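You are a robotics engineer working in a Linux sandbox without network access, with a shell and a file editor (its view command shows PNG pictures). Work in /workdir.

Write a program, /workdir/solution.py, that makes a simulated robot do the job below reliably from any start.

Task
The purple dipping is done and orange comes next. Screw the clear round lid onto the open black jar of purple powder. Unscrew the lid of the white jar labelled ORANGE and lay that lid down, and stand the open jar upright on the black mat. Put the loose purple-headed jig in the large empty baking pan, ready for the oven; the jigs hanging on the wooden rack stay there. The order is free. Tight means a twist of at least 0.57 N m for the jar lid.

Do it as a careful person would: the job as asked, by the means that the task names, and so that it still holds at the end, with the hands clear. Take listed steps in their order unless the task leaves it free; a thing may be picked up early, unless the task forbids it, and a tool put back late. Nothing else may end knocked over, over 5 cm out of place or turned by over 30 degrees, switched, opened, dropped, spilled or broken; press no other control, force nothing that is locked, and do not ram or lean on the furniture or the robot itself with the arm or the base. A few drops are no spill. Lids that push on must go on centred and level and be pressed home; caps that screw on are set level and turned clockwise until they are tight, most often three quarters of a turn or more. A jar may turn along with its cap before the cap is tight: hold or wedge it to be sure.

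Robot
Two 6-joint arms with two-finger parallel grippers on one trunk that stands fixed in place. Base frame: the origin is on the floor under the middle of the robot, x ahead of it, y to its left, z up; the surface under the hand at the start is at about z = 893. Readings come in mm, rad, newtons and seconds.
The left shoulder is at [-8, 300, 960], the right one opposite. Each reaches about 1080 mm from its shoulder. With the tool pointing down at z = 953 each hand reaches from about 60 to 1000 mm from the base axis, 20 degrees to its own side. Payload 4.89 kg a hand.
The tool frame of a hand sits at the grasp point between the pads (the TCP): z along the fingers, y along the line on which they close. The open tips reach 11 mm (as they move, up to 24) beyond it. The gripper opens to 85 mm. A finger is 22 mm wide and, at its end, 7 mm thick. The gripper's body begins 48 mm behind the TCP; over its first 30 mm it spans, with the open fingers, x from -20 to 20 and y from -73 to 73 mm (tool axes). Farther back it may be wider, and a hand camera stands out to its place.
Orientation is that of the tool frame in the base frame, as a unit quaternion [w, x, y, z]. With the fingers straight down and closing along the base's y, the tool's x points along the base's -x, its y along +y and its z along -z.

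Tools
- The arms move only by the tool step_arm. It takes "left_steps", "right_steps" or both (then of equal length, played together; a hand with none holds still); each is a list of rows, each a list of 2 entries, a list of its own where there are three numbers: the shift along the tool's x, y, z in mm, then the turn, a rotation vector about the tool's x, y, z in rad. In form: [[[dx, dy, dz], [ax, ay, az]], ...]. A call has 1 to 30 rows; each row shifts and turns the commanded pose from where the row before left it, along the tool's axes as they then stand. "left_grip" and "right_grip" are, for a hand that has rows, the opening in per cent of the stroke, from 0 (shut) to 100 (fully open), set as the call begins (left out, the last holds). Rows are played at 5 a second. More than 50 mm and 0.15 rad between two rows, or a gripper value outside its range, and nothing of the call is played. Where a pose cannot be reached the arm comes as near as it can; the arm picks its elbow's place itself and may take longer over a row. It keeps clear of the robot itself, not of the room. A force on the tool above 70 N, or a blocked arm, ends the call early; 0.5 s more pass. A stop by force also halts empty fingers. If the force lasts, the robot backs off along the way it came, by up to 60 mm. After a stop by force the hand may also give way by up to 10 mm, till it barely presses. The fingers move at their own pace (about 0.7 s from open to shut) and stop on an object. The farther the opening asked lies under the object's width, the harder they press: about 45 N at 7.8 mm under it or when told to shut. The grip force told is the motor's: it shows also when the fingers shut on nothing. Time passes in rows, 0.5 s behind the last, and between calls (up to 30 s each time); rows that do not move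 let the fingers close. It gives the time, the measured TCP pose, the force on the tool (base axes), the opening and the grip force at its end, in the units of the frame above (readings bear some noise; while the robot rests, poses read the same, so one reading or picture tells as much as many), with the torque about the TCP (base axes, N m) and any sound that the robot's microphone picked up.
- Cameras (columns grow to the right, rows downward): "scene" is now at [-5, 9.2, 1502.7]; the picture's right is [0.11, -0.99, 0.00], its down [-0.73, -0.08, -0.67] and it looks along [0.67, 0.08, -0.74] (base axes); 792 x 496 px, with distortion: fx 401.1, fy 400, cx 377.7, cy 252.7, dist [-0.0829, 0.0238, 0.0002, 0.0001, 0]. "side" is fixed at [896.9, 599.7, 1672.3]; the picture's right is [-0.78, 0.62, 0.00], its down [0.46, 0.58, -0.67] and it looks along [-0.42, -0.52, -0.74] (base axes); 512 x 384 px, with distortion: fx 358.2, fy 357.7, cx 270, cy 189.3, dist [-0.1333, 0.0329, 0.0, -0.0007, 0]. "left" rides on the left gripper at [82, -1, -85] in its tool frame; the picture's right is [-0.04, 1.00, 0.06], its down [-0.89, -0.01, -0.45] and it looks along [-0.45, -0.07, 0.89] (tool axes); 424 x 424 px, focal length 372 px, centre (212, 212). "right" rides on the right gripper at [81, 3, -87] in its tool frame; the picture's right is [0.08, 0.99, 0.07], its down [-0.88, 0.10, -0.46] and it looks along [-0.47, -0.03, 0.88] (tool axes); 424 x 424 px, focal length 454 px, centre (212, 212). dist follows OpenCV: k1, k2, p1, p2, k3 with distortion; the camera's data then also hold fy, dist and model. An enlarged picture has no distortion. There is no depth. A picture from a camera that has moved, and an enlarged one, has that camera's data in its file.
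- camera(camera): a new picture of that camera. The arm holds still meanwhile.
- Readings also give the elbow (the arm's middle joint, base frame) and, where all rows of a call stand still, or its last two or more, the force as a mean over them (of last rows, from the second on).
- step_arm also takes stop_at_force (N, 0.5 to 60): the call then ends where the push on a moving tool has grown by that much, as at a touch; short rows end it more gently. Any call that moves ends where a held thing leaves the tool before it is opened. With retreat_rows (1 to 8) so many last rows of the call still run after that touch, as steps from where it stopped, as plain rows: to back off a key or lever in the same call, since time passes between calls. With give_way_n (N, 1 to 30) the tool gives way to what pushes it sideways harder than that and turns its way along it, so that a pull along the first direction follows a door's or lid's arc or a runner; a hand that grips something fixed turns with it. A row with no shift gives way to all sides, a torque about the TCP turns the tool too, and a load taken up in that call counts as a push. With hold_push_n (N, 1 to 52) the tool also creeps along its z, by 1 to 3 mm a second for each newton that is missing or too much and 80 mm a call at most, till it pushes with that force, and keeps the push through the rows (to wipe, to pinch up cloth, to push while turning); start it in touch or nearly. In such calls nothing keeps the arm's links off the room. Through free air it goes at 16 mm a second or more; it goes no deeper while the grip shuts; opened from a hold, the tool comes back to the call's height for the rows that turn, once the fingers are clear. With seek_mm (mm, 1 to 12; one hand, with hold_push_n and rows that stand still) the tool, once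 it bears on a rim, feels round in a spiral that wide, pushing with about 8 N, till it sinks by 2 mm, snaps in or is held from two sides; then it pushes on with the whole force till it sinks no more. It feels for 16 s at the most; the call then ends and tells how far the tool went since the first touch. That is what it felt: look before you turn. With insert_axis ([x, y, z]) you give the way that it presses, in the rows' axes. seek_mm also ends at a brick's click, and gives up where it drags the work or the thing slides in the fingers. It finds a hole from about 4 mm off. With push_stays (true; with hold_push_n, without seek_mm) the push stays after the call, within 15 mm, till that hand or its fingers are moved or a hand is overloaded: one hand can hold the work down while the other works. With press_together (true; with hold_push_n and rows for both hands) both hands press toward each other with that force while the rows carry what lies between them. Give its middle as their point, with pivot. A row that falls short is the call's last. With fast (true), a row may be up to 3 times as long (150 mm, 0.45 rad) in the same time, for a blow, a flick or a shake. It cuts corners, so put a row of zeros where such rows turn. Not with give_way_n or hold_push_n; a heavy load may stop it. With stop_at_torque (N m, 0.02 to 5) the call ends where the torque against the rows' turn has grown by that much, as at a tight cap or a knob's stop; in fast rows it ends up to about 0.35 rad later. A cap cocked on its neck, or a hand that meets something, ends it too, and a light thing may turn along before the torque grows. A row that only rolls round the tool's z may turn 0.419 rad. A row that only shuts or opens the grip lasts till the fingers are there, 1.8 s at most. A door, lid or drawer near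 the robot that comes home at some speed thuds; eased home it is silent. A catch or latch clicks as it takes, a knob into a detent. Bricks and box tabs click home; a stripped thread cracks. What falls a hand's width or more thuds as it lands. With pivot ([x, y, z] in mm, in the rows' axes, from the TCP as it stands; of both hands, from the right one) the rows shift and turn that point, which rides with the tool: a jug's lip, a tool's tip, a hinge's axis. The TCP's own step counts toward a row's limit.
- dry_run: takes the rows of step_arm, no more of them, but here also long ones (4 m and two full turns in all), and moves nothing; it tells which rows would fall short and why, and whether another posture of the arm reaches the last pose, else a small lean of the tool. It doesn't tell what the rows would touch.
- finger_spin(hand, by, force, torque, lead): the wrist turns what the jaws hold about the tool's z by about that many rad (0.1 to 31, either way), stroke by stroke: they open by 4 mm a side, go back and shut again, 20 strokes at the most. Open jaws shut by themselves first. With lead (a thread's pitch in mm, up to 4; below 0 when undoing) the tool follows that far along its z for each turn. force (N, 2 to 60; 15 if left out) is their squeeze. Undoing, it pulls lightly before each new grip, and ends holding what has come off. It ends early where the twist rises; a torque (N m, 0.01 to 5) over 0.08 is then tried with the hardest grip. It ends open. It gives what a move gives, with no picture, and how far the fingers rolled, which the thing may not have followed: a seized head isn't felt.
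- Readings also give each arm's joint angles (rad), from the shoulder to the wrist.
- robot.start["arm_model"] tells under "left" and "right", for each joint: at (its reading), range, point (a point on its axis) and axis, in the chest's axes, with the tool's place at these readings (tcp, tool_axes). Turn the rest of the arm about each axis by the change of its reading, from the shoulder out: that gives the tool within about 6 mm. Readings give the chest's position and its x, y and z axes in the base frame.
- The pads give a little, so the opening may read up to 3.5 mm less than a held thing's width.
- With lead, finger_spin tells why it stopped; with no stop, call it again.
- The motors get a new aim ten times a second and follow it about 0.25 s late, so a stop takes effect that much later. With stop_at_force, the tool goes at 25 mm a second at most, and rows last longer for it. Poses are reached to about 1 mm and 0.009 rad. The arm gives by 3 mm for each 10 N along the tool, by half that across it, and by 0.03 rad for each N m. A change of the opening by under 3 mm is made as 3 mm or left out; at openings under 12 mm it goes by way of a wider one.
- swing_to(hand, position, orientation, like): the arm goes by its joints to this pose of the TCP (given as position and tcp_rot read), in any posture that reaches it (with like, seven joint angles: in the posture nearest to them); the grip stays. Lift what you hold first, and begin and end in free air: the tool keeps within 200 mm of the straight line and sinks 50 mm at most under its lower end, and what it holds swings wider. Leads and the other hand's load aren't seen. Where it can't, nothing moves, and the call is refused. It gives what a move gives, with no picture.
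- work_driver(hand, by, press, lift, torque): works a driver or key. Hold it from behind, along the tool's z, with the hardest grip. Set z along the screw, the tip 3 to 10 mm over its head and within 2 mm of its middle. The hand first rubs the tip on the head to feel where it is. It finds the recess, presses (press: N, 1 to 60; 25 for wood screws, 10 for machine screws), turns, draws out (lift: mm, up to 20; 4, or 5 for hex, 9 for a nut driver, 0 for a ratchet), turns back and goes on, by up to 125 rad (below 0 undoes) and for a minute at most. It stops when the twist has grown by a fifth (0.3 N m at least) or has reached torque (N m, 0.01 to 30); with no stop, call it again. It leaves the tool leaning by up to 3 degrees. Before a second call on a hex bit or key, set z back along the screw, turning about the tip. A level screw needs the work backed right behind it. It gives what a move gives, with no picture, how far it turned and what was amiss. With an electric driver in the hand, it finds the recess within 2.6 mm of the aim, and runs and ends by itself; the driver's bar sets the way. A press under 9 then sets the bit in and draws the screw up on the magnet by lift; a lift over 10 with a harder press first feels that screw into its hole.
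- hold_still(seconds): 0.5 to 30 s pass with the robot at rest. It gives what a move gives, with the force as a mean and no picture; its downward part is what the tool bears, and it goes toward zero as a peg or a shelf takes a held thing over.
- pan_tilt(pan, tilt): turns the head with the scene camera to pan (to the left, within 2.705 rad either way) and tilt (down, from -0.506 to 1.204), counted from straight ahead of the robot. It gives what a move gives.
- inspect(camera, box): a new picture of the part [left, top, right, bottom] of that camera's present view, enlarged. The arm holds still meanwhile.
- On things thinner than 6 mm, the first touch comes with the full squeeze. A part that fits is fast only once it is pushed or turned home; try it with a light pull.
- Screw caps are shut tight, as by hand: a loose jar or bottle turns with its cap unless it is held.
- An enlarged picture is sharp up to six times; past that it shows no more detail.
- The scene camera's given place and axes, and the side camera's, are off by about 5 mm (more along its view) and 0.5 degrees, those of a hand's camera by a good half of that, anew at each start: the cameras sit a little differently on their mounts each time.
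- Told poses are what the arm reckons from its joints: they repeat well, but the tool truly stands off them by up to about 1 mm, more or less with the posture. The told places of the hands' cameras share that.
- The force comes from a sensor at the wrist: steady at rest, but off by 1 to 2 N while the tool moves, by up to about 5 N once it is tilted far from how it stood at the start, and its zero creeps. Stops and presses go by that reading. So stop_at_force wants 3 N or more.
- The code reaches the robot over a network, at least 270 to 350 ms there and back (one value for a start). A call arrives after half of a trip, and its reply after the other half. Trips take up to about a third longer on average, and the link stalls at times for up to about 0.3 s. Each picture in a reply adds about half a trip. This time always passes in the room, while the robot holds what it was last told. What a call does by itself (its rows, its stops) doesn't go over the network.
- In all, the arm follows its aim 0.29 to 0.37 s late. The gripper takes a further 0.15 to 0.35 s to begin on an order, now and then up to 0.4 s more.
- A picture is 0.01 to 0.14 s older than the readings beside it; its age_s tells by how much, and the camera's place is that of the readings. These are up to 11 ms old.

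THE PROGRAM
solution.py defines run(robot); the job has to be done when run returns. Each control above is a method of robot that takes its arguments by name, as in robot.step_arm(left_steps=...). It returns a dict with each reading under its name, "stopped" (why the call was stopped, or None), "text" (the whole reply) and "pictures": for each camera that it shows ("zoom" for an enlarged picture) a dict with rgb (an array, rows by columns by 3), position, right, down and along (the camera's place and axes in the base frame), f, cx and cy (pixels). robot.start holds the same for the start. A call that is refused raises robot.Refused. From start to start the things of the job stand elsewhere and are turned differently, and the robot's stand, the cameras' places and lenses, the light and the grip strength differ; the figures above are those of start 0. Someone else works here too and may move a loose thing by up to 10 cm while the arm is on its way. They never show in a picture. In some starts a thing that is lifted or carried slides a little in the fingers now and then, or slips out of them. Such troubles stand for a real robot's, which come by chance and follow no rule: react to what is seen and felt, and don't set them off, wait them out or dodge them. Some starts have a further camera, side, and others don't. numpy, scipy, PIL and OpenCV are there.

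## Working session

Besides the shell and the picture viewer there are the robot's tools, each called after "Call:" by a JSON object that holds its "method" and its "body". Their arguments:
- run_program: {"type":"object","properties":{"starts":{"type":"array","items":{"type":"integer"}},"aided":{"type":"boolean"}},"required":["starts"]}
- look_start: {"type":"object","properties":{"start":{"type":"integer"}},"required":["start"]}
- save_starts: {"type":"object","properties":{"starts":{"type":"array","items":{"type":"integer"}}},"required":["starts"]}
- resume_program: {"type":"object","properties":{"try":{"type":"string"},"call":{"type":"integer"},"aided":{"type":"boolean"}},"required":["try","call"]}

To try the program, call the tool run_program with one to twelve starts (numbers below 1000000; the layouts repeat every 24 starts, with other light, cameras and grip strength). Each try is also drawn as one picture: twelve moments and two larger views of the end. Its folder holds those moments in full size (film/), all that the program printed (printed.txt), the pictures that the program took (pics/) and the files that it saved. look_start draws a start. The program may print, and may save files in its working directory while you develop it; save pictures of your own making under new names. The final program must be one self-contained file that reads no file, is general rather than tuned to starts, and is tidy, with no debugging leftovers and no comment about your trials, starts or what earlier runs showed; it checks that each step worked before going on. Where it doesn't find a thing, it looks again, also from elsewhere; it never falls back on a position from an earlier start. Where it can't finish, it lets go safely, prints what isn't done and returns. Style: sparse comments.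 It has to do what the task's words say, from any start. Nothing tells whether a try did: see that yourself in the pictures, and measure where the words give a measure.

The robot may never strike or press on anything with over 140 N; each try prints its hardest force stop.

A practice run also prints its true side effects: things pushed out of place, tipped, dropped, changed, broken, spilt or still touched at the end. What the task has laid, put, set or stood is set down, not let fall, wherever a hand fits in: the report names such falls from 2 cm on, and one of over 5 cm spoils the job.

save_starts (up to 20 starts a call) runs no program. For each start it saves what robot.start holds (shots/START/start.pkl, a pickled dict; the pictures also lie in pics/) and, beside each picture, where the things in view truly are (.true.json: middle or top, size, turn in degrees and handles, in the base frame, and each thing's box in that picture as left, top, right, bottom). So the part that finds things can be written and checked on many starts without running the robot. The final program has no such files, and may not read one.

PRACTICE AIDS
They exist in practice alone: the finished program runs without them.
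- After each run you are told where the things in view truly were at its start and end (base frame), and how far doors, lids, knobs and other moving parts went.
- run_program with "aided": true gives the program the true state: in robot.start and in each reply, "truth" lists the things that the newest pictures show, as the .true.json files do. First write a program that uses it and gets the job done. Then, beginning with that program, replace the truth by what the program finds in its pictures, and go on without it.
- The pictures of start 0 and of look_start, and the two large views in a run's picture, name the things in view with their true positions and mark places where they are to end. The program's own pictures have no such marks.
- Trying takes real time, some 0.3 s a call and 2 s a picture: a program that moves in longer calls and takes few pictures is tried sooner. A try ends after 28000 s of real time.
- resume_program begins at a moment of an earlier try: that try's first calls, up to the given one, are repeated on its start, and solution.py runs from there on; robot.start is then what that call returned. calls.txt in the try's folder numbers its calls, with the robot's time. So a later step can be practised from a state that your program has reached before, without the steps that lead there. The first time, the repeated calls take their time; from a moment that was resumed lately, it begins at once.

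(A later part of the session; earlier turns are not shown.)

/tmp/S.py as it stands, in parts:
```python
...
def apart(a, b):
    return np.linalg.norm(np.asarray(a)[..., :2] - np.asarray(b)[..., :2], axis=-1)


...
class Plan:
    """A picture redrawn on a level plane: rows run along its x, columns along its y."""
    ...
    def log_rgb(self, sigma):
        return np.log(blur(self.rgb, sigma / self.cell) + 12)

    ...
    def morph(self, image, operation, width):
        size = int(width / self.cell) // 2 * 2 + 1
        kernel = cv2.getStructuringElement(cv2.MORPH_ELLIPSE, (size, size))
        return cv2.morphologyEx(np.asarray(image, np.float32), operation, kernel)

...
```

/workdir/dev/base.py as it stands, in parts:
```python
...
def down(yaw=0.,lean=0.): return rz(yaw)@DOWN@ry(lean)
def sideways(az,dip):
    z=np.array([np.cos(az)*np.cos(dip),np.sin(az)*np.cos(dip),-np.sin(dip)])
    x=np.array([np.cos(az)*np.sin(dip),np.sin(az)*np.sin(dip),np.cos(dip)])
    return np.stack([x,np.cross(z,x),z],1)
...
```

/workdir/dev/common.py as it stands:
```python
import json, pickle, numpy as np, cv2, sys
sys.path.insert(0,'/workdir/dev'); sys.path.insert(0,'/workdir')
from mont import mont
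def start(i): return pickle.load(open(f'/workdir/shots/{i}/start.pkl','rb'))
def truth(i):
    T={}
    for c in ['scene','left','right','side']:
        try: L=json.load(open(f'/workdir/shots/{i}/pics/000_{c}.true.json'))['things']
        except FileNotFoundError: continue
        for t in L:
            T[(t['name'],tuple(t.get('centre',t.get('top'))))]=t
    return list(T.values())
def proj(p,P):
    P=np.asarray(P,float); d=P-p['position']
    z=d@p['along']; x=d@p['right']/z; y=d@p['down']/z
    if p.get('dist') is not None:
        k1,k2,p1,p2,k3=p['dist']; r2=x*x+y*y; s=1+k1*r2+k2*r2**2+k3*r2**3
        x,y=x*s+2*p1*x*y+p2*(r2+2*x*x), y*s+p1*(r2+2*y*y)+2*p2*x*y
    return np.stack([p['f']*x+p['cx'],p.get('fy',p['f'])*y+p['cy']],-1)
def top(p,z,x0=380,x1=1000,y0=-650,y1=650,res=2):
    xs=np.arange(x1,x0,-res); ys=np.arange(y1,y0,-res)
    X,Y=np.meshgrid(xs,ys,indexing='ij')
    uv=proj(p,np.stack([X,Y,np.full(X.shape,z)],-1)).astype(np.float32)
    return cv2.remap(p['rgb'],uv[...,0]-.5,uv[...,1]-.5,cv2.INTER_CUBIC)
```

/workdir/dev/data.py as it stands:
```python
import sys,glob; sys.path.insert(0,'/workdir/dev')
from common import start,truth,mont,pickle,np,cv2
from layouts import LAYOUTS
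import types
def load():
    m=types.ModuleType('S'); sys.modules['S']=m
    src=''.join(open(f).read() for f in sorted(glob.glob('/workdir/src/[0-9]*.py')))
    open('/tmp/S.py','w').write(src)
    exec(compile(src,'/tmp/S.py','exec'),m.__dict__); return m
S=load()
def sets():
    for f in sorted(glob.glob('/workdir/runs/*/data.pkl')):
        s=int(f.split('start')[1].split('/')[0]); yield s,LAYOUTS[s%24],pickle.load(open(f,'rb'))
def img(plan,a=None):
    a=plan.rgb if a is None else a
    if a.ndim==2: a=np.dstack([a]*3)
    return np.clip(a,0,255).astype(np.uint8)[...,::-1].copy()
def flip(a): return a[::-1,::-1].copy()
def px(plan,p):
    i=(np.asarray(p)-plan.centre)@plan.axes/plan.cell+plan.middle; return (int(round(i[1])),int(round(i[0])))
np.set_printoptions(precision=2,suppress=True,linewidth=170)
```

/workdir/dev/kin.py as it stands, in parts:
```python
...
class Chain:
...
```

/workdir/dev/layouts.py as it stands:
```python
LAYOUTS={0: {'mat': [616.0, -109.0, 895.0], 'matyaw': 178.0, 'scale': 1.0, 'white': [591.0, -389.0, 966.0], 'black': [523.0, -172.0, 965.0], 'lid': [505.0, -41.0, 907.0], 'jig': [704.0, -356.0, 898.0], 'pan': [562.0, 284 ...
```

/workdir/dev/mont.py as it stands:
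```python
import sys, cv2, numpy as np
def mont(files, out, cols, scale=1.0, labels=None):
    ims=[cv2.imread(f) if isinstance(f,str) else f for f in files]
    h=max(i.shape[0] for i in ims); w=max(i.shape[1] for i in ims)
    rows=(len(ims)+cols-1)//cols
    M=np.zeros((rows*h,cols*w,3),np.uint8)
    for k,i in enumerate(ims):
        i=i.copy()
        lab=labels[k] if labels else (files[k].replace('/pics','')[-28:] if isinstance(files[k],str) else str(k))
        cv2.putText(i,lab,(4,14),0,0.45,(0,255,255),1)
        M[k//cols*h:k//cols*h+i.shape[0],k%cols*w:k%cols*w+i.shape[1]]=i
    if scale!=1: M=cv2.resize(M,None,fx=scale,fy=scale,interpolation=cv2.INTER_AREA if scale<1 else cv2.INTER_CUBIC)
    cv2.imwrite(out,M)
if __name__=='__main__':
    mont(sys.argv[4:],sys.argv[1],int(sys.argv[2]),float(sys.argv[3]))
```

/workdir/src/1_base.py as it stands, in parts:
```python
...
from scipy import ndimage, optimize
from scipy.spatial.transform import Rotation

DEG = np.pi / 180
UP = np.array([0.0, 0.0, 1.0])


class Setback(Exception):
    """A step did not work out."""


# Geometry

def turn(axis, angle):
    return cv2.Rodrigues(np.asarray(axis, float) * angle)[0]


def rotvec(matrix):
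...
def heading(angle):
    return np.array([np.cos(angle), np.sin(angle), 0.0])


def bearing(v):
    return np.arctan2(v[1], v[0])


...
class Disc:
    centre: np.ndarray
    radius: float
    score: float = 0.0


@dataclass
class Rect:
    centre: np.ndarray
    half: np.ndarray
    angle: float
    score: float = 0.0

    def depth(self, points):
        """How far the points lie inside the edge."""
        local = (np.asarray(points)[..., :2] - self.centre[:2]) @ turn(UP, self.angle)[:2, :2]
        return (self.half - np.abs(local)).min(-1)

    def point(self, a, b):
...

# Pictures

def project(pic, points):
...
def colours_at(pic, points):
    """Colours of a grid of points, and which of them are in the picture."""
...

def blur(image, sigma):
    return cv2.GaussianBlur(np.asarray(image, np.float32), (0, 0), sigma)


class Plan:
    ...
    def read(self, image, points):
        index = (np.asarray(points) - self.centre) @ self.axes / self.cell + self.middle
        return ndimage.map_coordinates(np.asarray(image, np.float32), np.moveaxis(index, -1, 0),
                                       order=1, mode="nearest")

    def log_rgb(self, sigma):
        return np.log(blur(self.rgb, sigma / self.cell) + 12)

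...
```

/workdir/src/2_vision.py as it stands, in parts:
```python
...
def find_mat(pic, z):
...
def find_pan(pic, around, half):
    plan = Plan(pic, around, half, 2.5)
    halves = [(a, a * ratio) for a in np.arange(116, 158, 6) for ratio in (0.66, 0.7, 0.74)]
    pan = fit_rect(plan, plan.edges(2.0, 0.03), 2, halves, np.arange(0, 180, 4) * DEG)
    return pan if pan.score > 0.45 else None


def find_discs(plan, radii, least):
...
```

View /workdir/view/a.png

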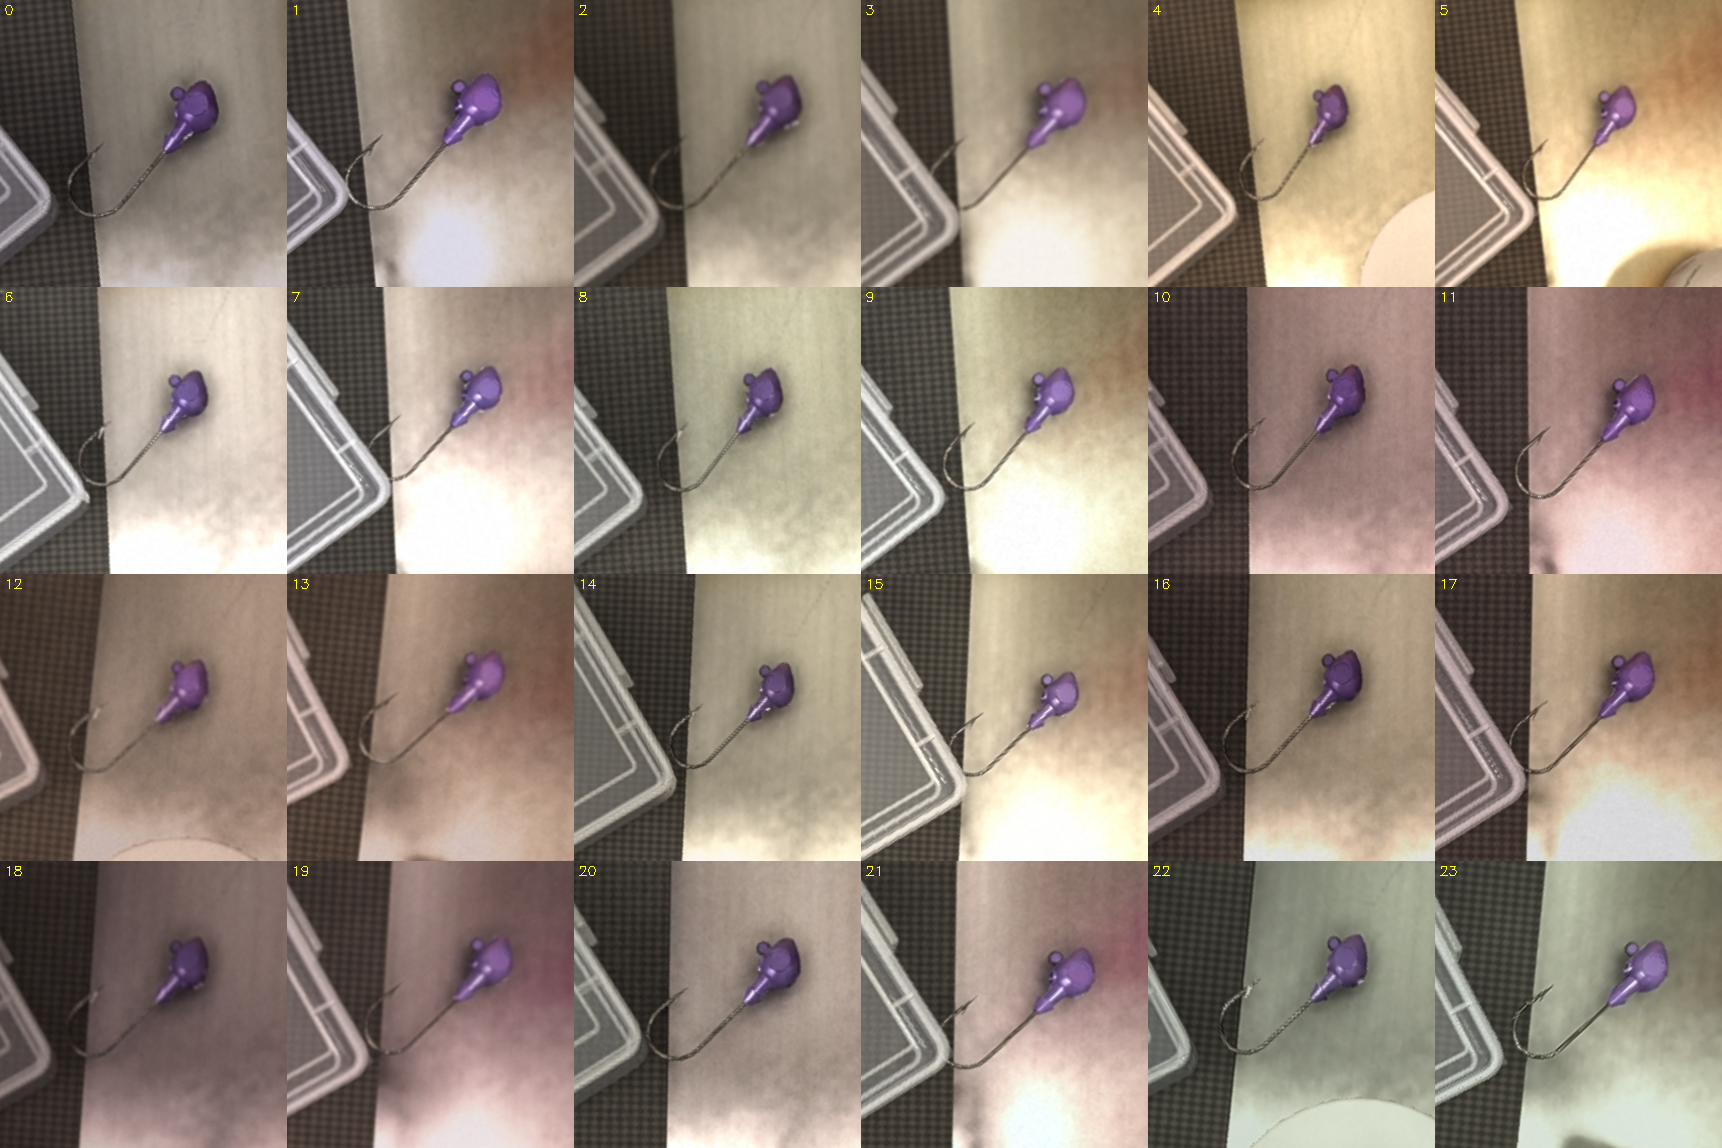

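```bash
cd /workdir
cat > /tmp/t2.py <<'E'
import sys,time; sys.path.insert(0,'/workdir/dev')
from data import *
from scipy import ndimage
def violet(plan):
    L=plan.log_rgb(0.7); s=np.log(plan.pic['rgb'][::4,::4].reshape(-1,3)+12.0); L=L-np.median(s-s.mean(-1,keepdims=True),0)
    r,g,b=np.moveaxis(L,-1,0)
    return r-g,b-g
for s,L,D in sets():
    out=[]
    for pic,c,half,cell in [(D['rightside']['pictures']['zoom'],L['mat'],(330,400),1.0),(D['pan']['pictures']['zoom'],L['mat'],(330,400),1.0)]+[(r['pictures']['right'],L['jig'],90,.5) for r in D['jig']]+[(D['black'][0]['pictures']['right'],L['black'],90,.5)]:
        plan=S.Plan(pic,[c[0],c[1],L['mat'][2]+5],half,cell); rg,bg=violet(plan)
        v=np.minimum(bg,2.5*rg+.15)*plan.seen; v=plan.morph(plan.morph(v,cv2.MORPH_TOPHAT,26),cv2.MORPH_OPEN,6)
        near=S.apart(plan.points,L['jig'])<50
        i=np.unravel_index((v*near).argmax(),v.shape)
        out.append('%.2f (%.2f %.2f) / %.2f'%((v*near).max(),rg[i],bg[i],(v*~near).max()))
    print(s,' | '.join(out))
E
python3 /tmp/t2.py
```

```text
100 0.54 (0.18 0.69) / 1.05 | 0.00 (-0.35 0.71) / 0.16 | 0.58 (0.20 0.57) / 0.19 | 0.63 (0.28 0.60) / 0.46 | 0.00 (-0.00 -0.02) / 0.10
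101 0.50 (0.20 0.53) / 0.80 | 0.00 (-0.03 0.49) / 0.25 | 0.50 (0.18 0.51) / 0.06 | 0.52 (0.21 0.52) / 0.13 | 0.00 (-0.03 -0.01) / 0.03
102 0.50 (0.13 0.55) / 0.70 | 0.00 (-0.01 0.07) / 0.47 | 0.55 (0.16 0.55) / 0.46 | 0.57 (0.18 0.53) / 0.55 | 0.00 (0.04 -0.03) / 0.07
103 0.37 (0.09 0.54) / 1.63 | 0.00 (-0.02 0.11) / 0.08 | 0.46 (0.13 0.51) / 0.32 | 0.46 (0.14 0.49) / 0.35 | 0.00 (-0.07 0.07) / 0.14
104 0.39 (0.13 0.40) / 1.14 | 0.00 (0.00 0.07) / 0.15 | 0.54 (0.16 0.55) / 0.16 | 0.53 (0.15 0.55) / 0.31 | 0.00 (-0.01 -0.08) / 0.12
105 0.43 (0.16 0.57) / 0.91 | 0.00 (-0.43 0.53) / 0.08 | 0.53 (0.18 0.59) / 0.16 | 0.47 (0.16 0.53) / 0.09 | 0.00 (0.01 -0.01) / 0.12
106 0.43 (0.15 0.54) / 0.95 | 0.00 (-0.11 0.36) / 0.56 | 0.51 (0.18 0.53) / 0.09 | 0.49 (0.17 0.51) / 0.11 | 0.00 (-0.02 0.05) / 0.07
107 0.47 (0.15 0.58) / 1.84 | 0.00 (-0.04 0.18) / 0.31 | 0.48 (0.16 0.50) / 0.44 | 0.45 (0.15 0.46) / 0.44 | 0.00 (-0.02 -0.03) / 0.12
96 0.57 (0.19 0.70) / 0.95 | 0.00 (-0.11 0.38) / 0.55 | 0.60 (0.19 0.61) / 0.18 | 0.61 (0.18 0.58) / 0.21 | 0.00 (0.01 -0.01) / 0.09
97 0.40 (0.13 0.57) / 0.97 | 0.00 (-0.13 0.07) / 0.56 | 0.40 (0.13 0.43) / 0.08 | 0.37 (0.13 0.45) / 0.09 | 0.00 (0.08 -0.10) / 0.06
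98 0.36 (0.09 0.51) / 1.10 | 0.00 (-0.15 0.37) / 0.09 | 0.46 (0.14 0.50) / 0.09 | 0.44 (0.20 0.52) / 0.14 | 0.00 (0.05 -0.06) / 0.09
99 0.53 (0.19 0.56) / 0.78 | 0.00 (-0.14 0.33) / 0.70 | 0.49 (0.19 0.51) / 0.07 | 0.46 (0.18 0.47) / 0.13 | 0.00 (0.11 0.02) / 0.05
```

```bash
cd /workdir && python3 - <<'E'
s=open('src/1_base.py').read()
s=s.replace('''def blur(image, sigma):''','''def balanced(pic, rgb):
    """Logarithms of colours, counted from the picture's commonest colour."""
    return np.log(rgb + 12.0) - np.median(np.log(pic["rgb"][::4, ::4] + 12.0), axis=(0, 1))


def blur(image, sigma):''')
s=s.replace('''        return np.log(blur(self.rgb, sigma / self.cell) + 12)''','''        return balanced(self.pic, blur(self.rgb, sigma / self.cell))''')
s=s.replace('''    radius: float
    score: float = 0.0
''','''    radius: float
    score: float = 0.0

    def seen_at(self, pic, z):
        """The disc on level z that looks the same in the picture."""
        eye = np.asarray(pic["position"])
        scale = (z - eye[2]) / (self.centre[2] - eye[2])
        return Disc(eye + scale * (self.centre - eye), scale * self.radius, self.score)


@dataclass
class Jig:
    centre: np.ndarray
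    hook: float
    score: float = 0.0
''',1)
open('src/1_base.py','w').write(s)
s=open('src/2_vision.py').read()
s+='''def find_jigs(plan):
    """Small purple blobs; the thin collar points from the head to the hook."""
    red, green, blue = np.moveaxis(plan.log_rgb(0.7), -1, 0)
    violet = np.clip(np.minimum(blue - green, 3 * (red - green) + 0.2), 0, None)
    violet = plan.morph(violet, cv2.MORPH_TOPHAT, 26) * plan.seen
    heads = blur(plan.morph(violet, cv2.MORPH_OPEN, 6), 2 / plan.cell)
    jigs = []
    for peak in np.argwhere((heads == ndimage.maximum_filter(heads, int(40 / plan.cell))) & (heads > 0.2)):
        strength = heads[tuple(peak)]
        labels = ndimage.label(np.maximum(violet, heads) > 0.5 * strength)[0]
        blob = ndimage.binary_fill_holes(labels == labels[tuple(peak)])
        thickness = ndimage.distance_transform_edt(blob) * plan.cell
        head = plan.points[thickness > 0.7 * thickness.max()].mean(0)
        points = plan.points[blob]
        span = apart(points, head)
        if 3.5 < thickness.max() < 11 and span.max() < 30:
            collar = points[span > 0.85 * span.max()].mean(0)
            jigs.append(Jig(head, bearing(collar - head), strength))
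    return sorted(jigs, key=lambda jig: -jig.score)


def free_room(plan, mat):
    """Distance from each cell to the nearest thing on the mat, or to its edge."""
    inside = (mat.depth(plan.points) > 0) & plan.seen
    light = plan.light(1.3)
    level = np.percentile(light[inside], 35)
    bare = inside & (np.abs(light - level) < 0.2)
    ground = (blur(light * bare, 25 / plan.cell) + 0.01 * level) / (blur(bare, 25 / plan.cell) + 0.01)
    taken = np.abs(light - ground) > 0.2
    labels, _ = ndimage.label(taken)
    taken &= np.bincount(labels.ravel())[labels] * plan.cell ** 2 > 60
    return ndimage.distance_transform_edt(inside & ~taken) * plan.cell


'''
open('src/2_vision.py','w').write(s)
E
cat > /tmp/t2.py <<'E'
import sys,time; sys.path.insert(0,'/workdir/dev')
from data import *
ims=[]
for s,L,D in sets():
    out=[]; z=L['mat'][2]
    for pic,c,half,cell in [(D[k]['pictures']['zoom'],L['mat'],(330,400),1.0) for k in ('rightside','mat','pan')]+[(r['pictures']['right'],L['jig'],90,.5) for r in D['jig']]+[(D['black'][0]['pictures']['right'],L['black'],90,.5)]:
        plan=S.Plan(pic,[c[0],c[1],z+4],half,cell)
        out.append(' '.join('%s %.0f s%.2f'%((j.centre-L['jig'])[:2].round(),np.degrees(j.hook)-(L['matyaw']%360-180),j.score) for j in S.find_jigs(plan)))
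    t=time.time(); pan=S.find_pan(D['pan']['pictures']['zoom'],np.array(L['mat'])+[-60,420,10],(280,330)); t=time.time()-t
    print(s,' | '.join(out)); print('    pan',pan and ((pan.centre-L['pan']).round(),(2*pan.half-L['pansize'][:2]).round(),round((np.degrees(pan.angle)-L['panyaw']+90)%180-90),round(pan.score,2)),'%.1f s'%t)
    pic=D['mat']['pictures']['zoom']; mat=S.find_mat(pic,z)
    plan=S.Plan(pic,mat.centre,(190,245),1.0,mat.angle); room=S.free_room(plan,mat)
    im=img(plan); im[room==0]=im[room==0]//2+np.array([0,0,100],np.uint8); im[room>38,1]+=60; ims.append(flip(im))
mont(ims,'view/a.png',4,1)
E
python3 /tmp/t2.py
```

```text
100 [  6. -24.] 147 s0.53 [ 206. -161.] 51 s0.36 | [  4. -23.] 144 s0.55 [ 204. -161.] -5 s0.30 |  | [ 11. -18.] 138 s0.56 | [ 14. -16.] 136 s0.60 | 
    pan (array([-8., -8., -5.]), array([-10.,  -2.]), 1, np.float64(0.76)) 5.5 s
101 [ 18. -10.] 145 s0.48 | [ 18. -10.] 145 s0.47 |  | [ 12. -22.] 139 s0.49 | [ 12. -20.] 136 s0.49 | 
    pan (array([-5., -7., -5.]), array([-3., -2.]), 0, np.float64(0.72)) 5.5 s
102 [ 18. -17.] 145 s0.40 [-79. -50.] -40 s0.21 | [ 18. -17.] 145 s0.49 |  | [ 10. -14.] 145 s0.52 | [ 11. -13.] 141 s0.46 | 
    pan (array([-4.,  1., -1.]), array([9., 8.]), 0, np.float64(0.73)) 5.4 s
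103 [ 16. -15.] 146 s0.26 | [ 15. -14.] 148 s0.39 |  | [ 10. -16.] 147 s0.41 | [ 13. -17.] 137 s0.43 | 
    pan (array([ 1.,  5., -3.]), array([  1., -12.]), 1, np.float64(0.69)) 5.5 s
104 [ 25. -15.] 152 s0.36 | [ 25. -15.] 145 s0.46 |  | [ 11. -16.] 142 s0.53 | [ 12. -17.] 139 s0.52 | 
    pan (array([ 2., -4., -2.]), array([ 4., -5.]), 0, np.float64(0.68)) 5.7 s
105 [  5. -16.] 148 s0.34 | [  4. -14.] 144 s0.47 |  | [ 12. -20.] 148 s0.47 | [  9. -19.] 140 s0.46 | 
    pan (array([-16., -15.,  -2.]), array([ -2., -10.]), 0, np.float64(0.68)) 5.3 s
106 [-14. -22.] 148 s0.35 | [-13. -22.] 149 s0.48 |  | [ 10. -16.] 148 s0.50 | [ 14. -18.] 141 s0.48 | 
    pan (array([-26., -11.,  -3.]), array([-11., -12.]), 0, np.float64(0.66)) 5.3 s
107 [ 13. -13.] 147 s0.34 | [ 12. -13.] 146 s0.46 |  | [  9. -21.] 144 s0.46 | [  7. -19.] 139 s0.42 | 
    pan (array([-12.,  -1.,  -2.]), array([-0.,  2.]), 1, np.float64(0.76)) 5.4 s
96 [ 20. -16.] 146 s0.48 | [ 19. -15.] 145 s0.52 |  | [ 13. -18.] 145 s0.57 | [ 13. -19.] 140 s0.51 | 
    pan (array([-9., -5., -4.]), array([-13.,  -5.]), 0, np.float64(0.84)) 5.3 s
97 [ 3. -8.] 144 s0.25 | [ 2. -7.] 147 s0.41 |  | [ 13. -16.] 145 s0.38 | [ 14. -20.] 141 s0.36 | 
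    pan (array([-21.,  -9.,  -3.]), array([13., 17.]), 1, np.float64(0.77)) 5.4 s
98 [ 22. -13.] 144 s0.32 | [ 20. -12.] 148 s0.38 |  | [ 12. -22.] 139 s0.43 | [  9. -23.] 136 s0.43 | 
    pan (array([-4., -2., -5.]), array([-18., -12.]), 1, np.float64(0.75)) 5.4 s
99 [ 15. -12.] 146 s0.47 | [ 15. -11.] 146 s0.48 |  | [ 13. -19.] 144 s0.48 | [ 12. -23.] 140 s0.44 | 
    pan (array([ -7., -12.,  -3.]), array([ 4., 27.]), -2, np.float64(0.76)) 5.1 s
```

View /workdir/view/a.png

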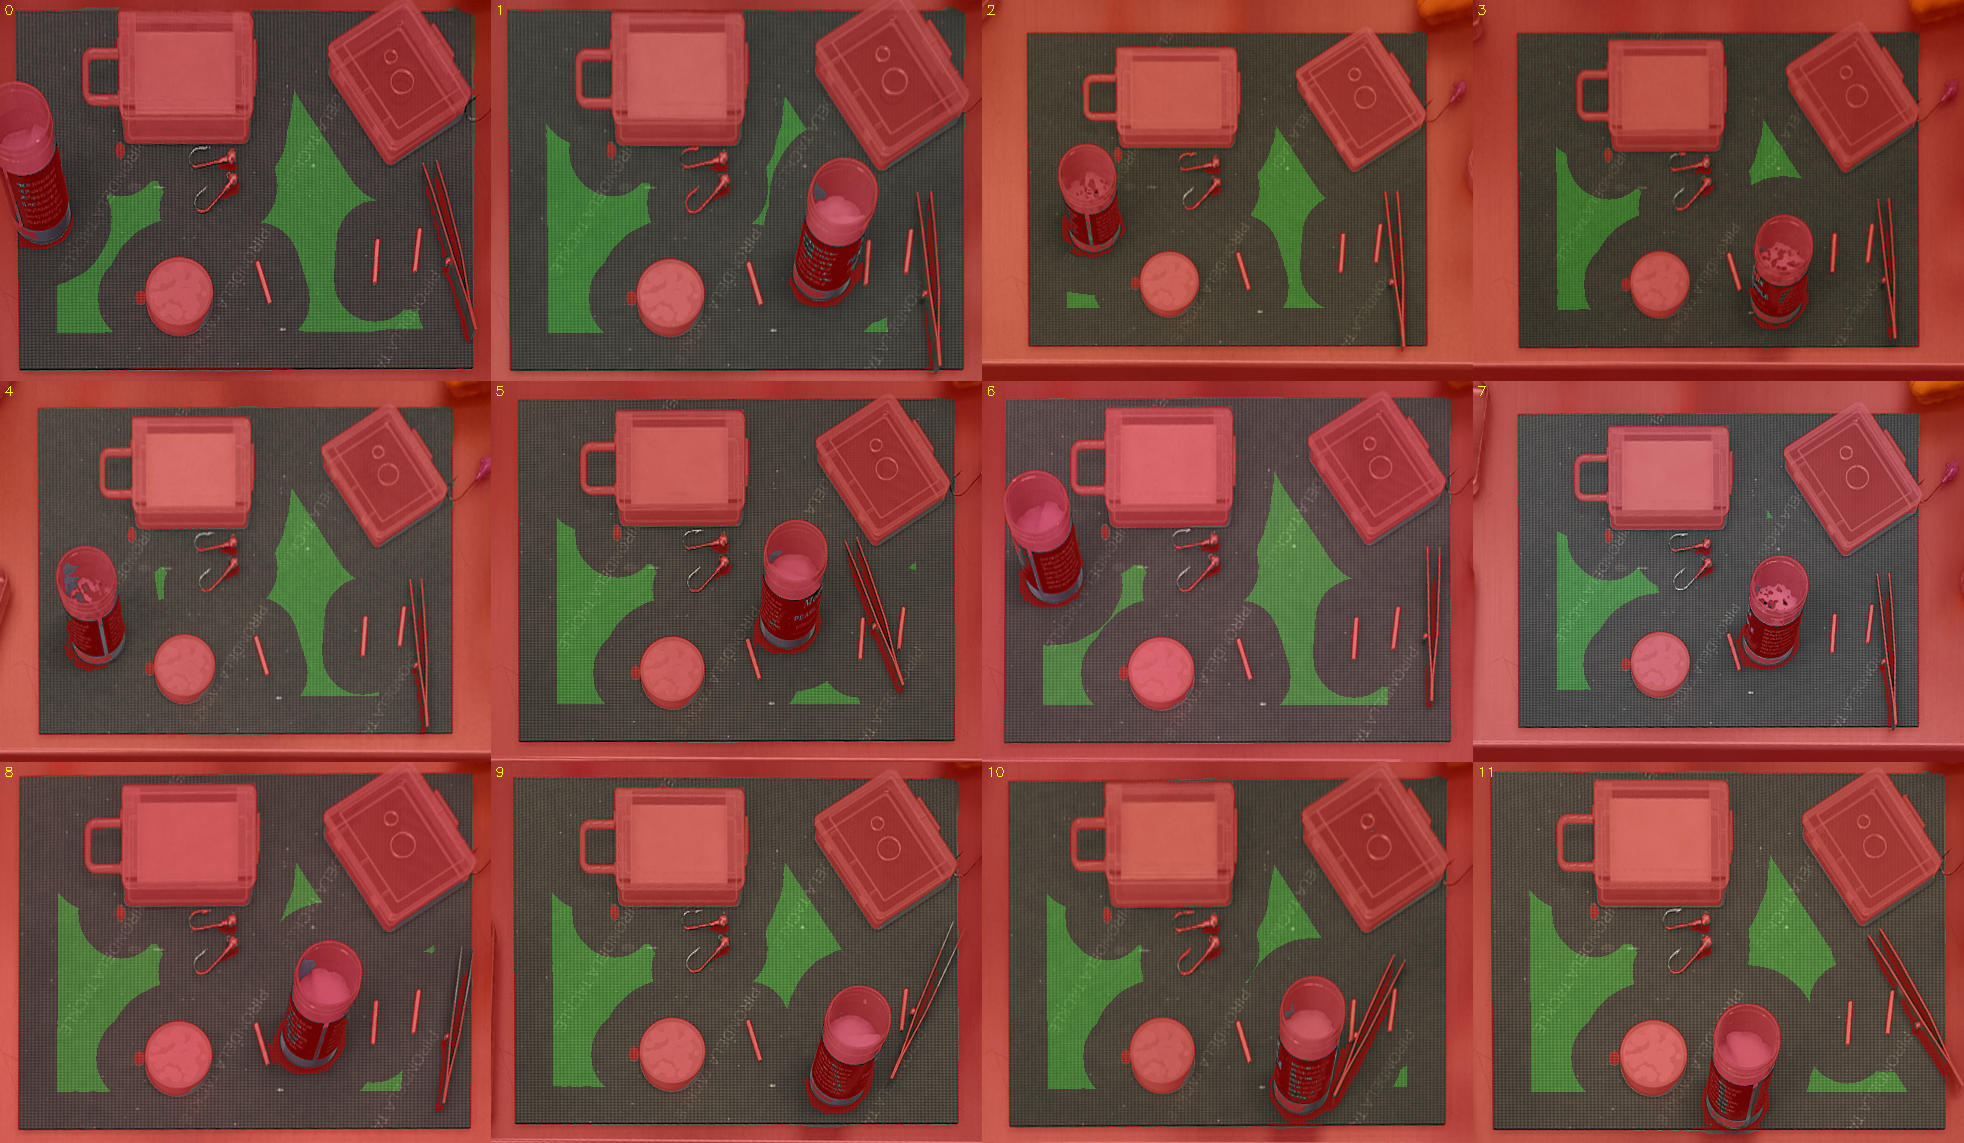

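```bash
cd /workdir && grep -h "STOP\|>>" runs/00[3-9]*/printed.txt | sed 's/[0-9.-]\+/N/g' | sort | uniq -c | sort -rn | head -20; cat dev/e4.py; python3 - <<'E'
import sys; sys.path.insert(0,'dev')
from common import *; from kin import *; from base import sideways,down
np.set_printoptions(precision=2,suppress=True,linewidth=170)
s=start(0)
for h,p,R in (('left',[523,-172,930],sideways(np.radians(-120),.42)),('right',[716,-375,915],down(0)),('right',[600,250,930],sideways(np.radians(100),.42))):
    c=Chain(s,h); q=c.ik(np.array(p,float),R,c.at); print(h,q); print(c.fk(q)[2].round().tolist())
print(c.range)
E
```

```text
     22    >> stops so far: N
     22    >> hardest press of base, trunk or arm so far: N N
      8    >> the left forearm leant on something, up to N N
      7 STOP stopped in row N (right hand): the force on the tool changed by as much as was asked; the commanded pose now lies on the row's line, as far along as the tool got
      5    >> stopped in row N (right hand): the force on the tool changed by as much as was asked; the commanded pose now lies on the row's line, as far along as the tool got
      2 STOP stopped in row N (right hand): the torque grew by the amount asked; the commanded pose is now the measured one
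      2    >> right hand out of reach, approached as far as the arm can: row N (row N: joint N at its end (N is at the shoulder); short by N mm and N rad)
      1 STOP stopped in row N (left hand): the force on the tool changed by as much as was asked; the commanded pose now lies on the row's line, as far along as the tool got
      1 STOP stopped in row N (left hand): the arm was blocked (forearm on something outside); the commanded pose is now the measured one
      1    >> strokes: N
      1    >> stopped in row N (right hand): the torque grew by the amount asked; the commanded pose is now the measured one
      1    >> stopped in row N (left hand): the arm was blocked (forearm on something outside); the commanded pose is now the measured one
      1    >> fingers rolled: N
def run(robot):
    b=Bot(robot); sh=mk(b)
    b.go('left',[540,250,1100],down(rad(60)))
    b.go('right',[505,-41,1050],down(rad(90)),grip=85)
    b.go('right',[505,-41,895+reach(66)+1.5]); b.grip('right',0)
    b.go('right',[505,-41,1020]); b.go('right',[523,-172,1020]); J=np.array([523,-172,895.])
    az=rad(-135); R=sideways(az,rad(10))
    b.go('left',[490,-60,1000],R); b.go('left',[490,-60,895+50]);  sh('pre','left')
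    b.go('left',[490,-60,895+15],step=1.5,stop_at_force=4); sh('touch (box: 934.6, body: 914.2)','left')
    b.go('left',[540,-60,1000])
    az=rad(-120); R=sideways(az,rad(25)); d=np.array([np.cos(az),np.sin(az),0]); g=J+[0,0,34]-d*9
    b.go('left',g-d*70+[0,0,80],R); b.go('left',g-d*60+[0,0,20]); b.go('left',g,step=15); sh('left',h='left')
    b.grip('left',0); sh('left grip',h='left')
    p=tell(robot,near=J)['pictures']['scene']
    b.go('right',[523,-172,965+reach(66)+6]); sh('near')
    b.go('right',[523,-172,954+reach(66)-2],step=1.5,stop_at_force=5); sh('seat')
    tell(robot,near=J); zoom(robot,'scene',p,[523,-140,980],60)
    for k in range(8):
        b.step('right',[[[0,0,.5/3],[0,0,rad(20)]]]*3,stop_at_torque=0.25); sh('turn'); tell(robot,'left',near=J)
        if b.last['stopped']: break
        b.grip('right',76)
        b.step('right',[[[0,0,0],[0,0,-rad(20)]]]*3); b.grip('right',0); sh('  regrip')
    b.grip('right',76); b.go('right',None,down(rad(85))); b.grip('right',0); sh('  regrip')
    zoom(robot,'scene',p,[523,-140,980],60)
    for k in range(14):
        b.step('right',[[[0,0,0],[0,0,rad(1.5)]],Z,Z]); sh('  inch')
    tell(robot,'left',near=J)
    for k in range(14):
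        b.step('right',[[[0,0,0],[0,0,-rad(1.5)]],Z,Z]); sh('  back')
    tell(robot,'left',near=J)
left [0.42 0.7  0.   1.51 1.97 0.43 1.31]
[[60.0, 420.0, 960.0], [4.0, 294.0, 960.0], [4.0, 294.0, 960.0], [308.0, 303.0, 1285.0], [596.0, 175.0, 1052.0], [545.0, 59.0, 1052.0], [588.0, -60.0, 988.0]]
right [-0.14  0.48  0.    1.57  2.05  1.57 -0.14]
[[60.0, -420.0, 960.0], [79.0, -283.0, 960.0], [79.0, -283.0, 960.0], [255.0, -440.0, 1337.0], [599.0, -487.0, 1157.0], [617.0, -361.0, 1157.0], [716.0, -375.0, 1057.0]]
right [0.48 0.91 0.   1.35 2.85 0.51 2.23]
[[60.0, -420.0, 960.0], [-4.0, -298.0, 960.0], [-4.0, -298.0, 960.0], [354.0, -259.0, 1221.0], [623.0, -119.0, 973.0], [565.0, -6.0, 973.0], [622.0, 122.0, 988.0]]
[[-2.97  2.97]
 [-1.66  1.95]
 [ 0.    0.  ]
 [ 0.03  2.86]
 [-1.15  4.76]
 [-2.97  2.97]
 [-3.05  3.05]]
```

```bash
cd /workdir && python3 - <<'E'
import sys; sys.path.insert(0,'dev')
from common import *; from kin import *; from base import sideways,down
from layouts import LAYOUTS
np.set_printoptions(precision=2,suppress=True,linewidth=170)
for i in range(24):
    s=start(i); L=LAYOUTS[i]; c=Chain(s,'right')
    T=[t for j in (i,i+24) if j<40 for t in truth(j) if 'rack' in t['name'] and t['size'][2]>300]
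    head=np.array(L['jig'])+[12,-18,20]
    P=c.fk(c.ik(head,down(0),c.at))[2]
    if not T: print(i,'no rack'); continue
    t=T[0]; a=np.radians(t['yaw']); ce=np.array(t.get('centre',t.get('top')))[:2]
    k=int(np.argmax(t['size'][:2])); d=np.array([np.cos(a+k*np.pi/2),np.sin(a+k*np.pi/2)]); d*=np.sign(d[1]); post=ce+d*(t['size'][k]/2-38*L['scale'])
    print(i,t['name'],t['size'],'post',post.round(),'post-white',(post-L['white'][:2]).round(),'wrist1-post',(P[4,:2]-post).round(),round(np.linalg.norm(P[4,:2]-post)))
E
python3 dev/mont.py view/a.png 2 1.8 shots/0/pics/000_side.png shots/6/pics/000_side.png shots/12/pics/000_side.png shots/14/pics/000_side.png 2>&1 | tail -1; ls shots/*/pics/000_side.png | tr '\n' ' '
```

```text
0 no rack
1 no rack
2 no rack
3 no rack
4 no rack
5 no rack
6 wooden jig rack [473.0, 79.0, 427.0] post [ 771. -417.] post-white [  73. -195.] wrist1-post [-81.  92.] 123
7 no rack
8 no rack
9 no rack
10 no rack
11 wooden jig rack [480.0, 81.0, 442.0] post [ 725. -575.] post-white [  71. -205.] wrist1-post [-69. 116.] 135
12 no rack
13 no rack
14 no rack
15 no rack
16 no rack
17 wooden jig rack [500.0, 84.0, 463.0] post [ 749. -470.] post-white [ 104. -194.] wrist1-post [-78. 111.] 136
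18 no rack
19 no rack
20 no rack
21 no rack
22 no rack
23 no rack
shots/0/pics/000_side.png shots/1/pics/000_side.png shots/10/pics/000_side.png shots/11/pics/000_side.png shots/12/pics/000_side.png shots/13/pics/000_side.png shots/14/pics/000_side.png shots/15/pics/000_side.png shots/16/pics/000_side.png shots/17/pics/000_side.png shots/18/pics/000_side.png shots/19/pics/000_side.png shots/2/pics/000_side.png shots/20/pics/000_side.png shots/21/pics/000_side.png shots/22/pics/000_side.png shots/23/pics/000_side.png shots/24/pics/000_side.png shots/25/pics/000_side.png shots/26/pics/000_side.png shots/27/pics/000_side.png shots/28/pics/000_side.png shots/29/pics/000_side.png shots/3/pics/000_side.png shots/30/pics/000_side.png shots/31/pics/000_side.png shots/32/pics/000_side.png shots/33/pics/000_side.png shots/34/pics/000_side.png shots/35/pics/000_side.png shots/36/pics/000_side.png shots/37/pics/000_side.png shots/38/pics/000_side.png shots/39/pics/000_side.png shots/4/pics/000_side.png shots/5/pics/000_side.png shots/6/pics/000_side.png shots/7/pics/000_side.png shots/8/pics/000_side.png shots/9/pics/000_side.png 
```

View /workdir/view/a.png

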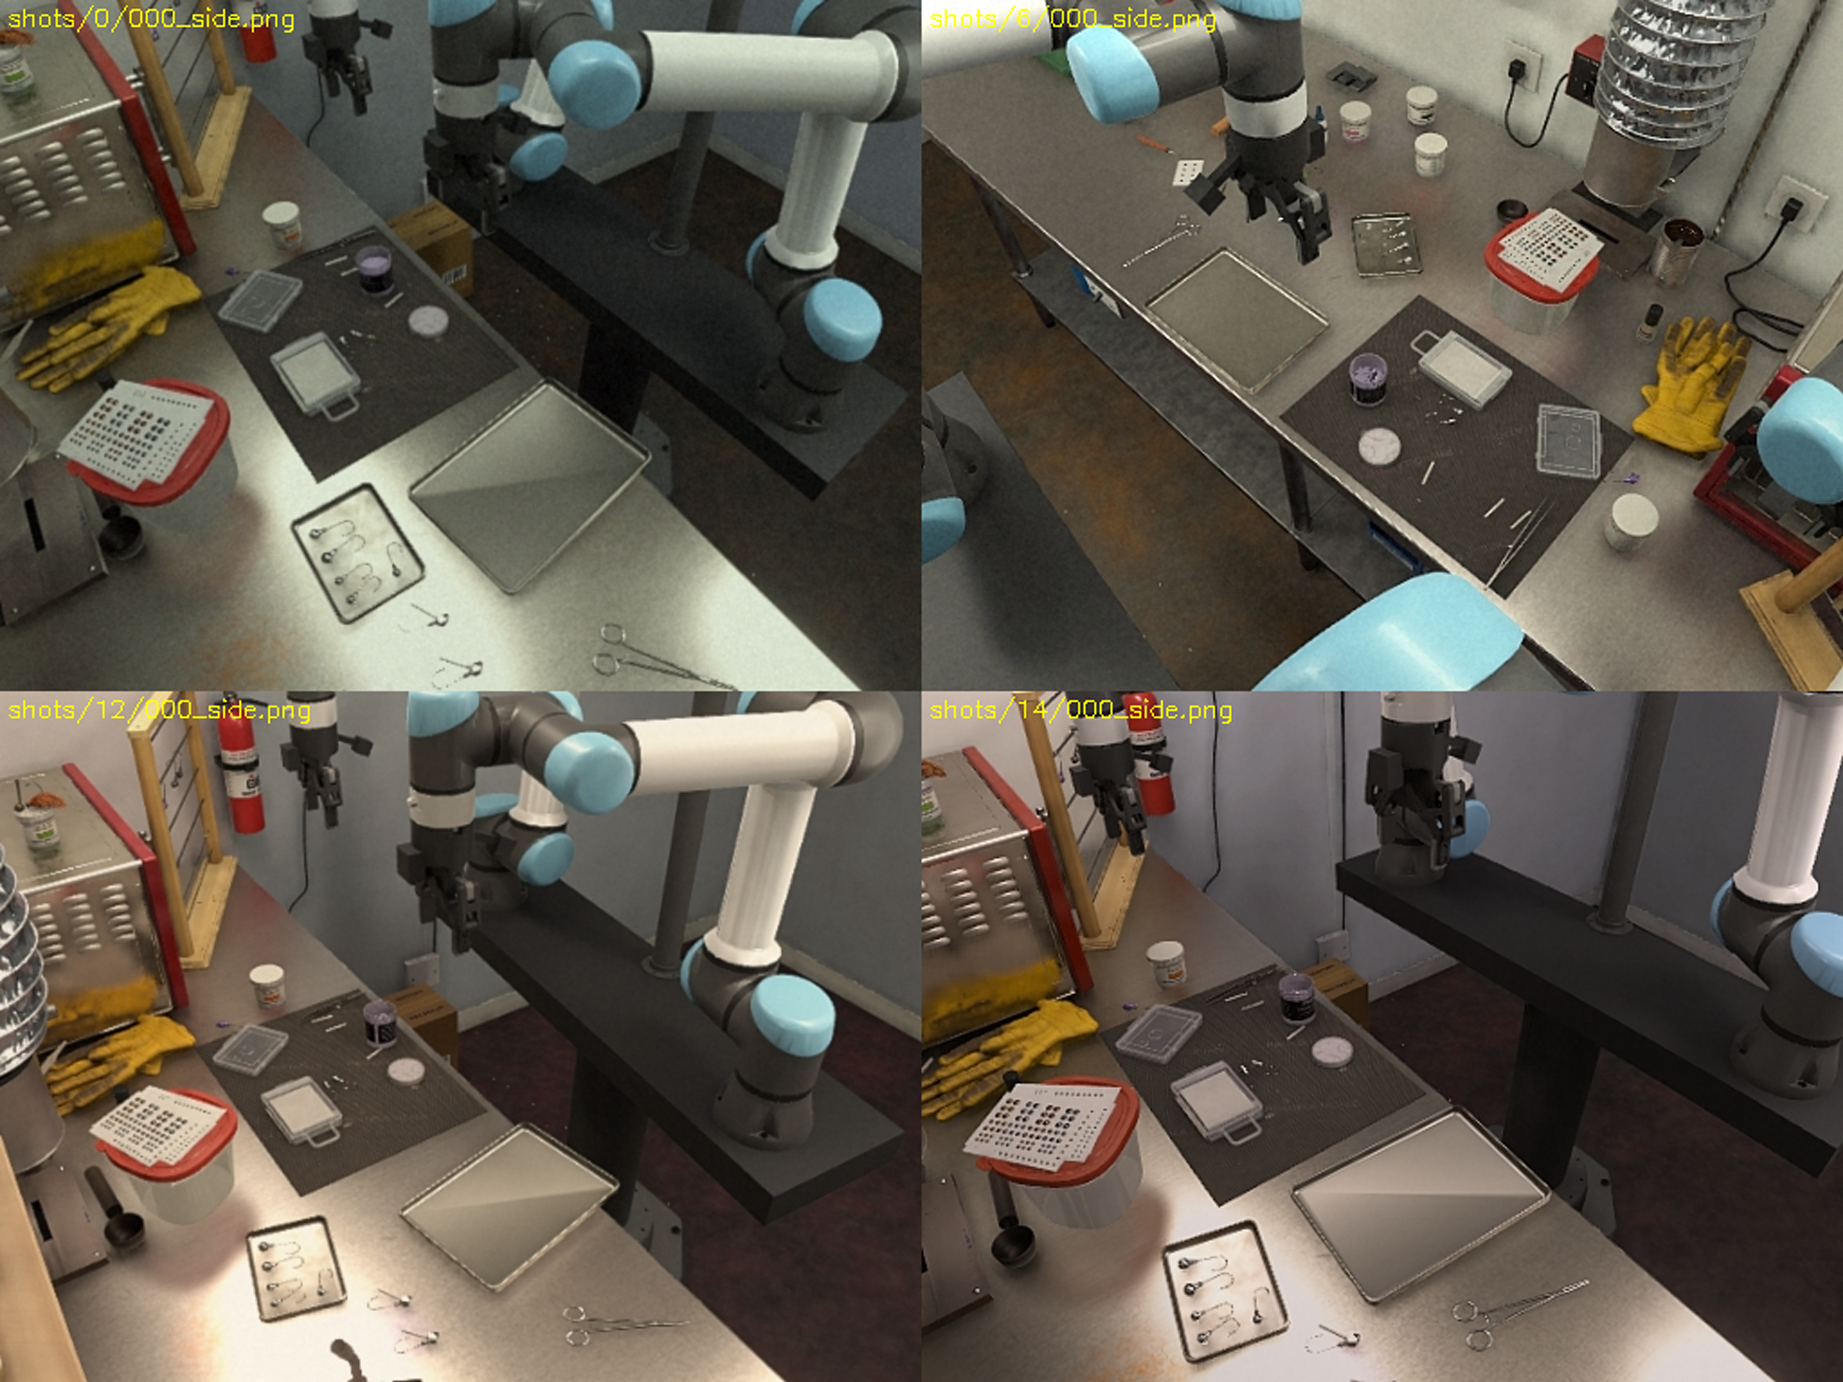

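```bash
cd /workdir && python3 - <<'E'
s=open('src/1_base.py').read()
s=s.replace('''from scipy.spatial.transform''','''from scipy.sparse.csgraph import dijkstra
from scipy.spatial.transform''')
s=s.replace('''UP = np.array([0.0, 0.0, 1.0])
''','''UP = np.array([0.0, 0.0, 1.0])
DOWNWARD = 90 * DEG
HOLD_DIP = 24 * DEG
STROKE = 28 * DEG
TIGHT = 0.9  # N m, with a margin over the 0.57 asked

# First guesses; the true sizes are seen and felt.
JAR_HEIGHT = 66.0
LID_HEIGHT = 11.0

TRAVEL_HEIGHT = 125.0
CARRY_HEIGHT = 34.0
''')
s=s.replace('''# Pictures
''','''def route(start, goal, discs, margin, allowed):
    """The shortest way that keeps `margin` off the discs; None if there is none."""
    circles = [(d.centre, min(d.radius + margin, apart(d.centre, start) - 2, apart(d.centre, goal) - 2))
               for d in discs]
    corners = [centre + (radius + 8) * heading(angle)
               for centre, radius in circles for angle in np.arange(0, 360, 20) * DEG]
    nodes = np.array([p[:2] for p in [start, goal, *filter(allowed, corners)]])
    legs = nodes[None] - nodes[:, None]
    lengths = np.linalg.norm(legs, axis=-1) + 0.01
    clear = np.ones(lengths.shape, bool)
    for centre, radius in circles:
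        share = np.clip(((centre[:2] - nodes[:, None]) * legs).sum(-1) / lengths ** 2, 0, 1)
        clear &= apart(nodes[:, None] + share[..., None] * legs, centre) > radius
    distances, onward = dijkstra(lengths * clear, indices=1, return_predecessors=True)
    if np.isinf(distances[0]):
        return None
    way = [0]
    while way[-1] != 1:
        way.append(onward[way[-1]])
    return nodes[way]


# Pictures
''')
open('src/1_base.py','w').write(s)
s=open('src/2_vision.py').read()
s=s.replace('''def find_jigs(plan):''','''def wall_colours(pic, disc):
    """Colours of the wall that a jar with this top would show to the camera."""
    angles = bearing(pic["position"] - disc.centre) + np.linspace(-80, 80, 41) * DEG
    ring = disc.centre + 0.9 * disc.radius * np.array([heading(angle) for angle in angles])
    return balanced(pic, colours_at(pic, ring[:, None] - np.arange(16, 54, 1.5)[:, None] * UP)[0])


def shows_orange(pic, disc):
    red, green, blue = np.moveaxis(wall_colours(pic, disc), -1, 0)
    return np.mean((red - green > 0.25) & (red - blue > 0.55)) > 0.003


def tone(pic, disc):
    """Tells plain white lids, powder-flecked clear lids and the mouth of the purple jar apart."""
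    plan = Plan(pic, disc.centre, disc.radius, 1.0)
    inner = apart(plan.points, disc.centre) < 0.75 * disc.radius
    colour = np.median(plan.log_rgb(0.8)[apart(plan.points, disc.centre) < 0.9 * disc.radius], 0)
    flecks = np.abs(plan.light(0.8) - plan.light(2.5))[inner].mean()
    return dict(purple=colour[2] - colour[1], red=colour[0] - colour[1], light=colour.mean(), flecks=flecks * 10, abs=np.median(plan.rgb[apart(plan.points, disc.centre) < 0.9 * disc.radius]),
                wall=np.median(wall_colours(pic, disc)) - colour.mean(), orange=shows_orange(pic, disc), spread=np.subtract(*np.percentile(plan.light(.8)[apart(plan.points, disc.centre) < 0.85 * disc.radius],[90,10])))


def find_jigs(plan):''')
open('src/2_vision.py','w').write(s)
E
cat > /tmp/t3.py <<'E'
import sys,time; sys.path.insert(0,'/workdir/dev')
from data import *
from collections import defaultdict
F=defaultdict(list)
for s,L,D in sets():
    z=L['mat'][2]
    for n in ('lid','black','white'):
        for src,pic in [('scene',D['rightside' if n=='white' else 'mat']['pictures']['zoom'])]+[('hand',r['pictures']['right']) for r in D[n]]:
            ds=S.find_discs(S.Plan(pic,L[n],75,1.3 if src=='scene' else .7),np.arange(24,39,1.0),0.6)
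            d=[d for d in ds if S.apart(d.centre,L[n])<(25 if src=='scene' else 8)][0]
            F[n,src].append(dict(S.tone(pic,d),score=d.score))
for k,v in F.items(): print(k,' '.join('%s %.2f..%.2f'%(f,min(x[f] for x in v),max(x[f] for x in v)) for f in v[0]))
E
python3 /tmp/t3.py
```

```text
('lid', 'scene') purple 0.14..0.24 red -0.09..-0.02 light 0.69..0.84 flecks 0.10..0.17 abs 167.57..218.76 wall -1.00..-0.90 orange 0.00..0.00 spread 0.07..0.11 score 0.97..0.99
('lid', 'hand') purple 0.04..0.12 red -0.16..-0.01 light 0.93..1.12 flecks 0.01..0.13 abs 174.32..254.70 wall -1.12..-0.65 orange 0.00..0.00 spread 0.00..0.08 score 0.98..1.00
('black', 'scene') purple 0.24..0.35 red -0.07..0.03 light 0.14..0.37 flecks 0.19..0.78 abs 99.09..133.27 wall -1.31..-0.91 orange 0.00..0.00 spread 0.36..0.70 score 0.79..0.92
('black', 'hand') purple 0.15..0.31 red -0.01..0.06 light 0.30..0.80 flecks 0.16..1.45 abs 90.05..168.78 wall -1.10..-0.34 orange 0.00..0.00 spread 0.28..0.77 score 0.84..0.98
('white', 'scene') purple 0.08..0.26 red -0.17..-0.07 light 0.78..0.98 flecks 0.01..0.03 abs 206.03..254.05 wall -0.56..-0.47 orange 1.00..1.00 spread 0.00..0.02 score 0.98..0.99
('white', 'hand') purple -0.02..0.21 red -0.14..-0.01 light 0.37..0.80 flecks 0.01..0.03 abs 156.00..248.31 wall -0.62..-0.14 orange 0.00..0.00 spread 0.04..0.10 score 0.79..0.98
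```

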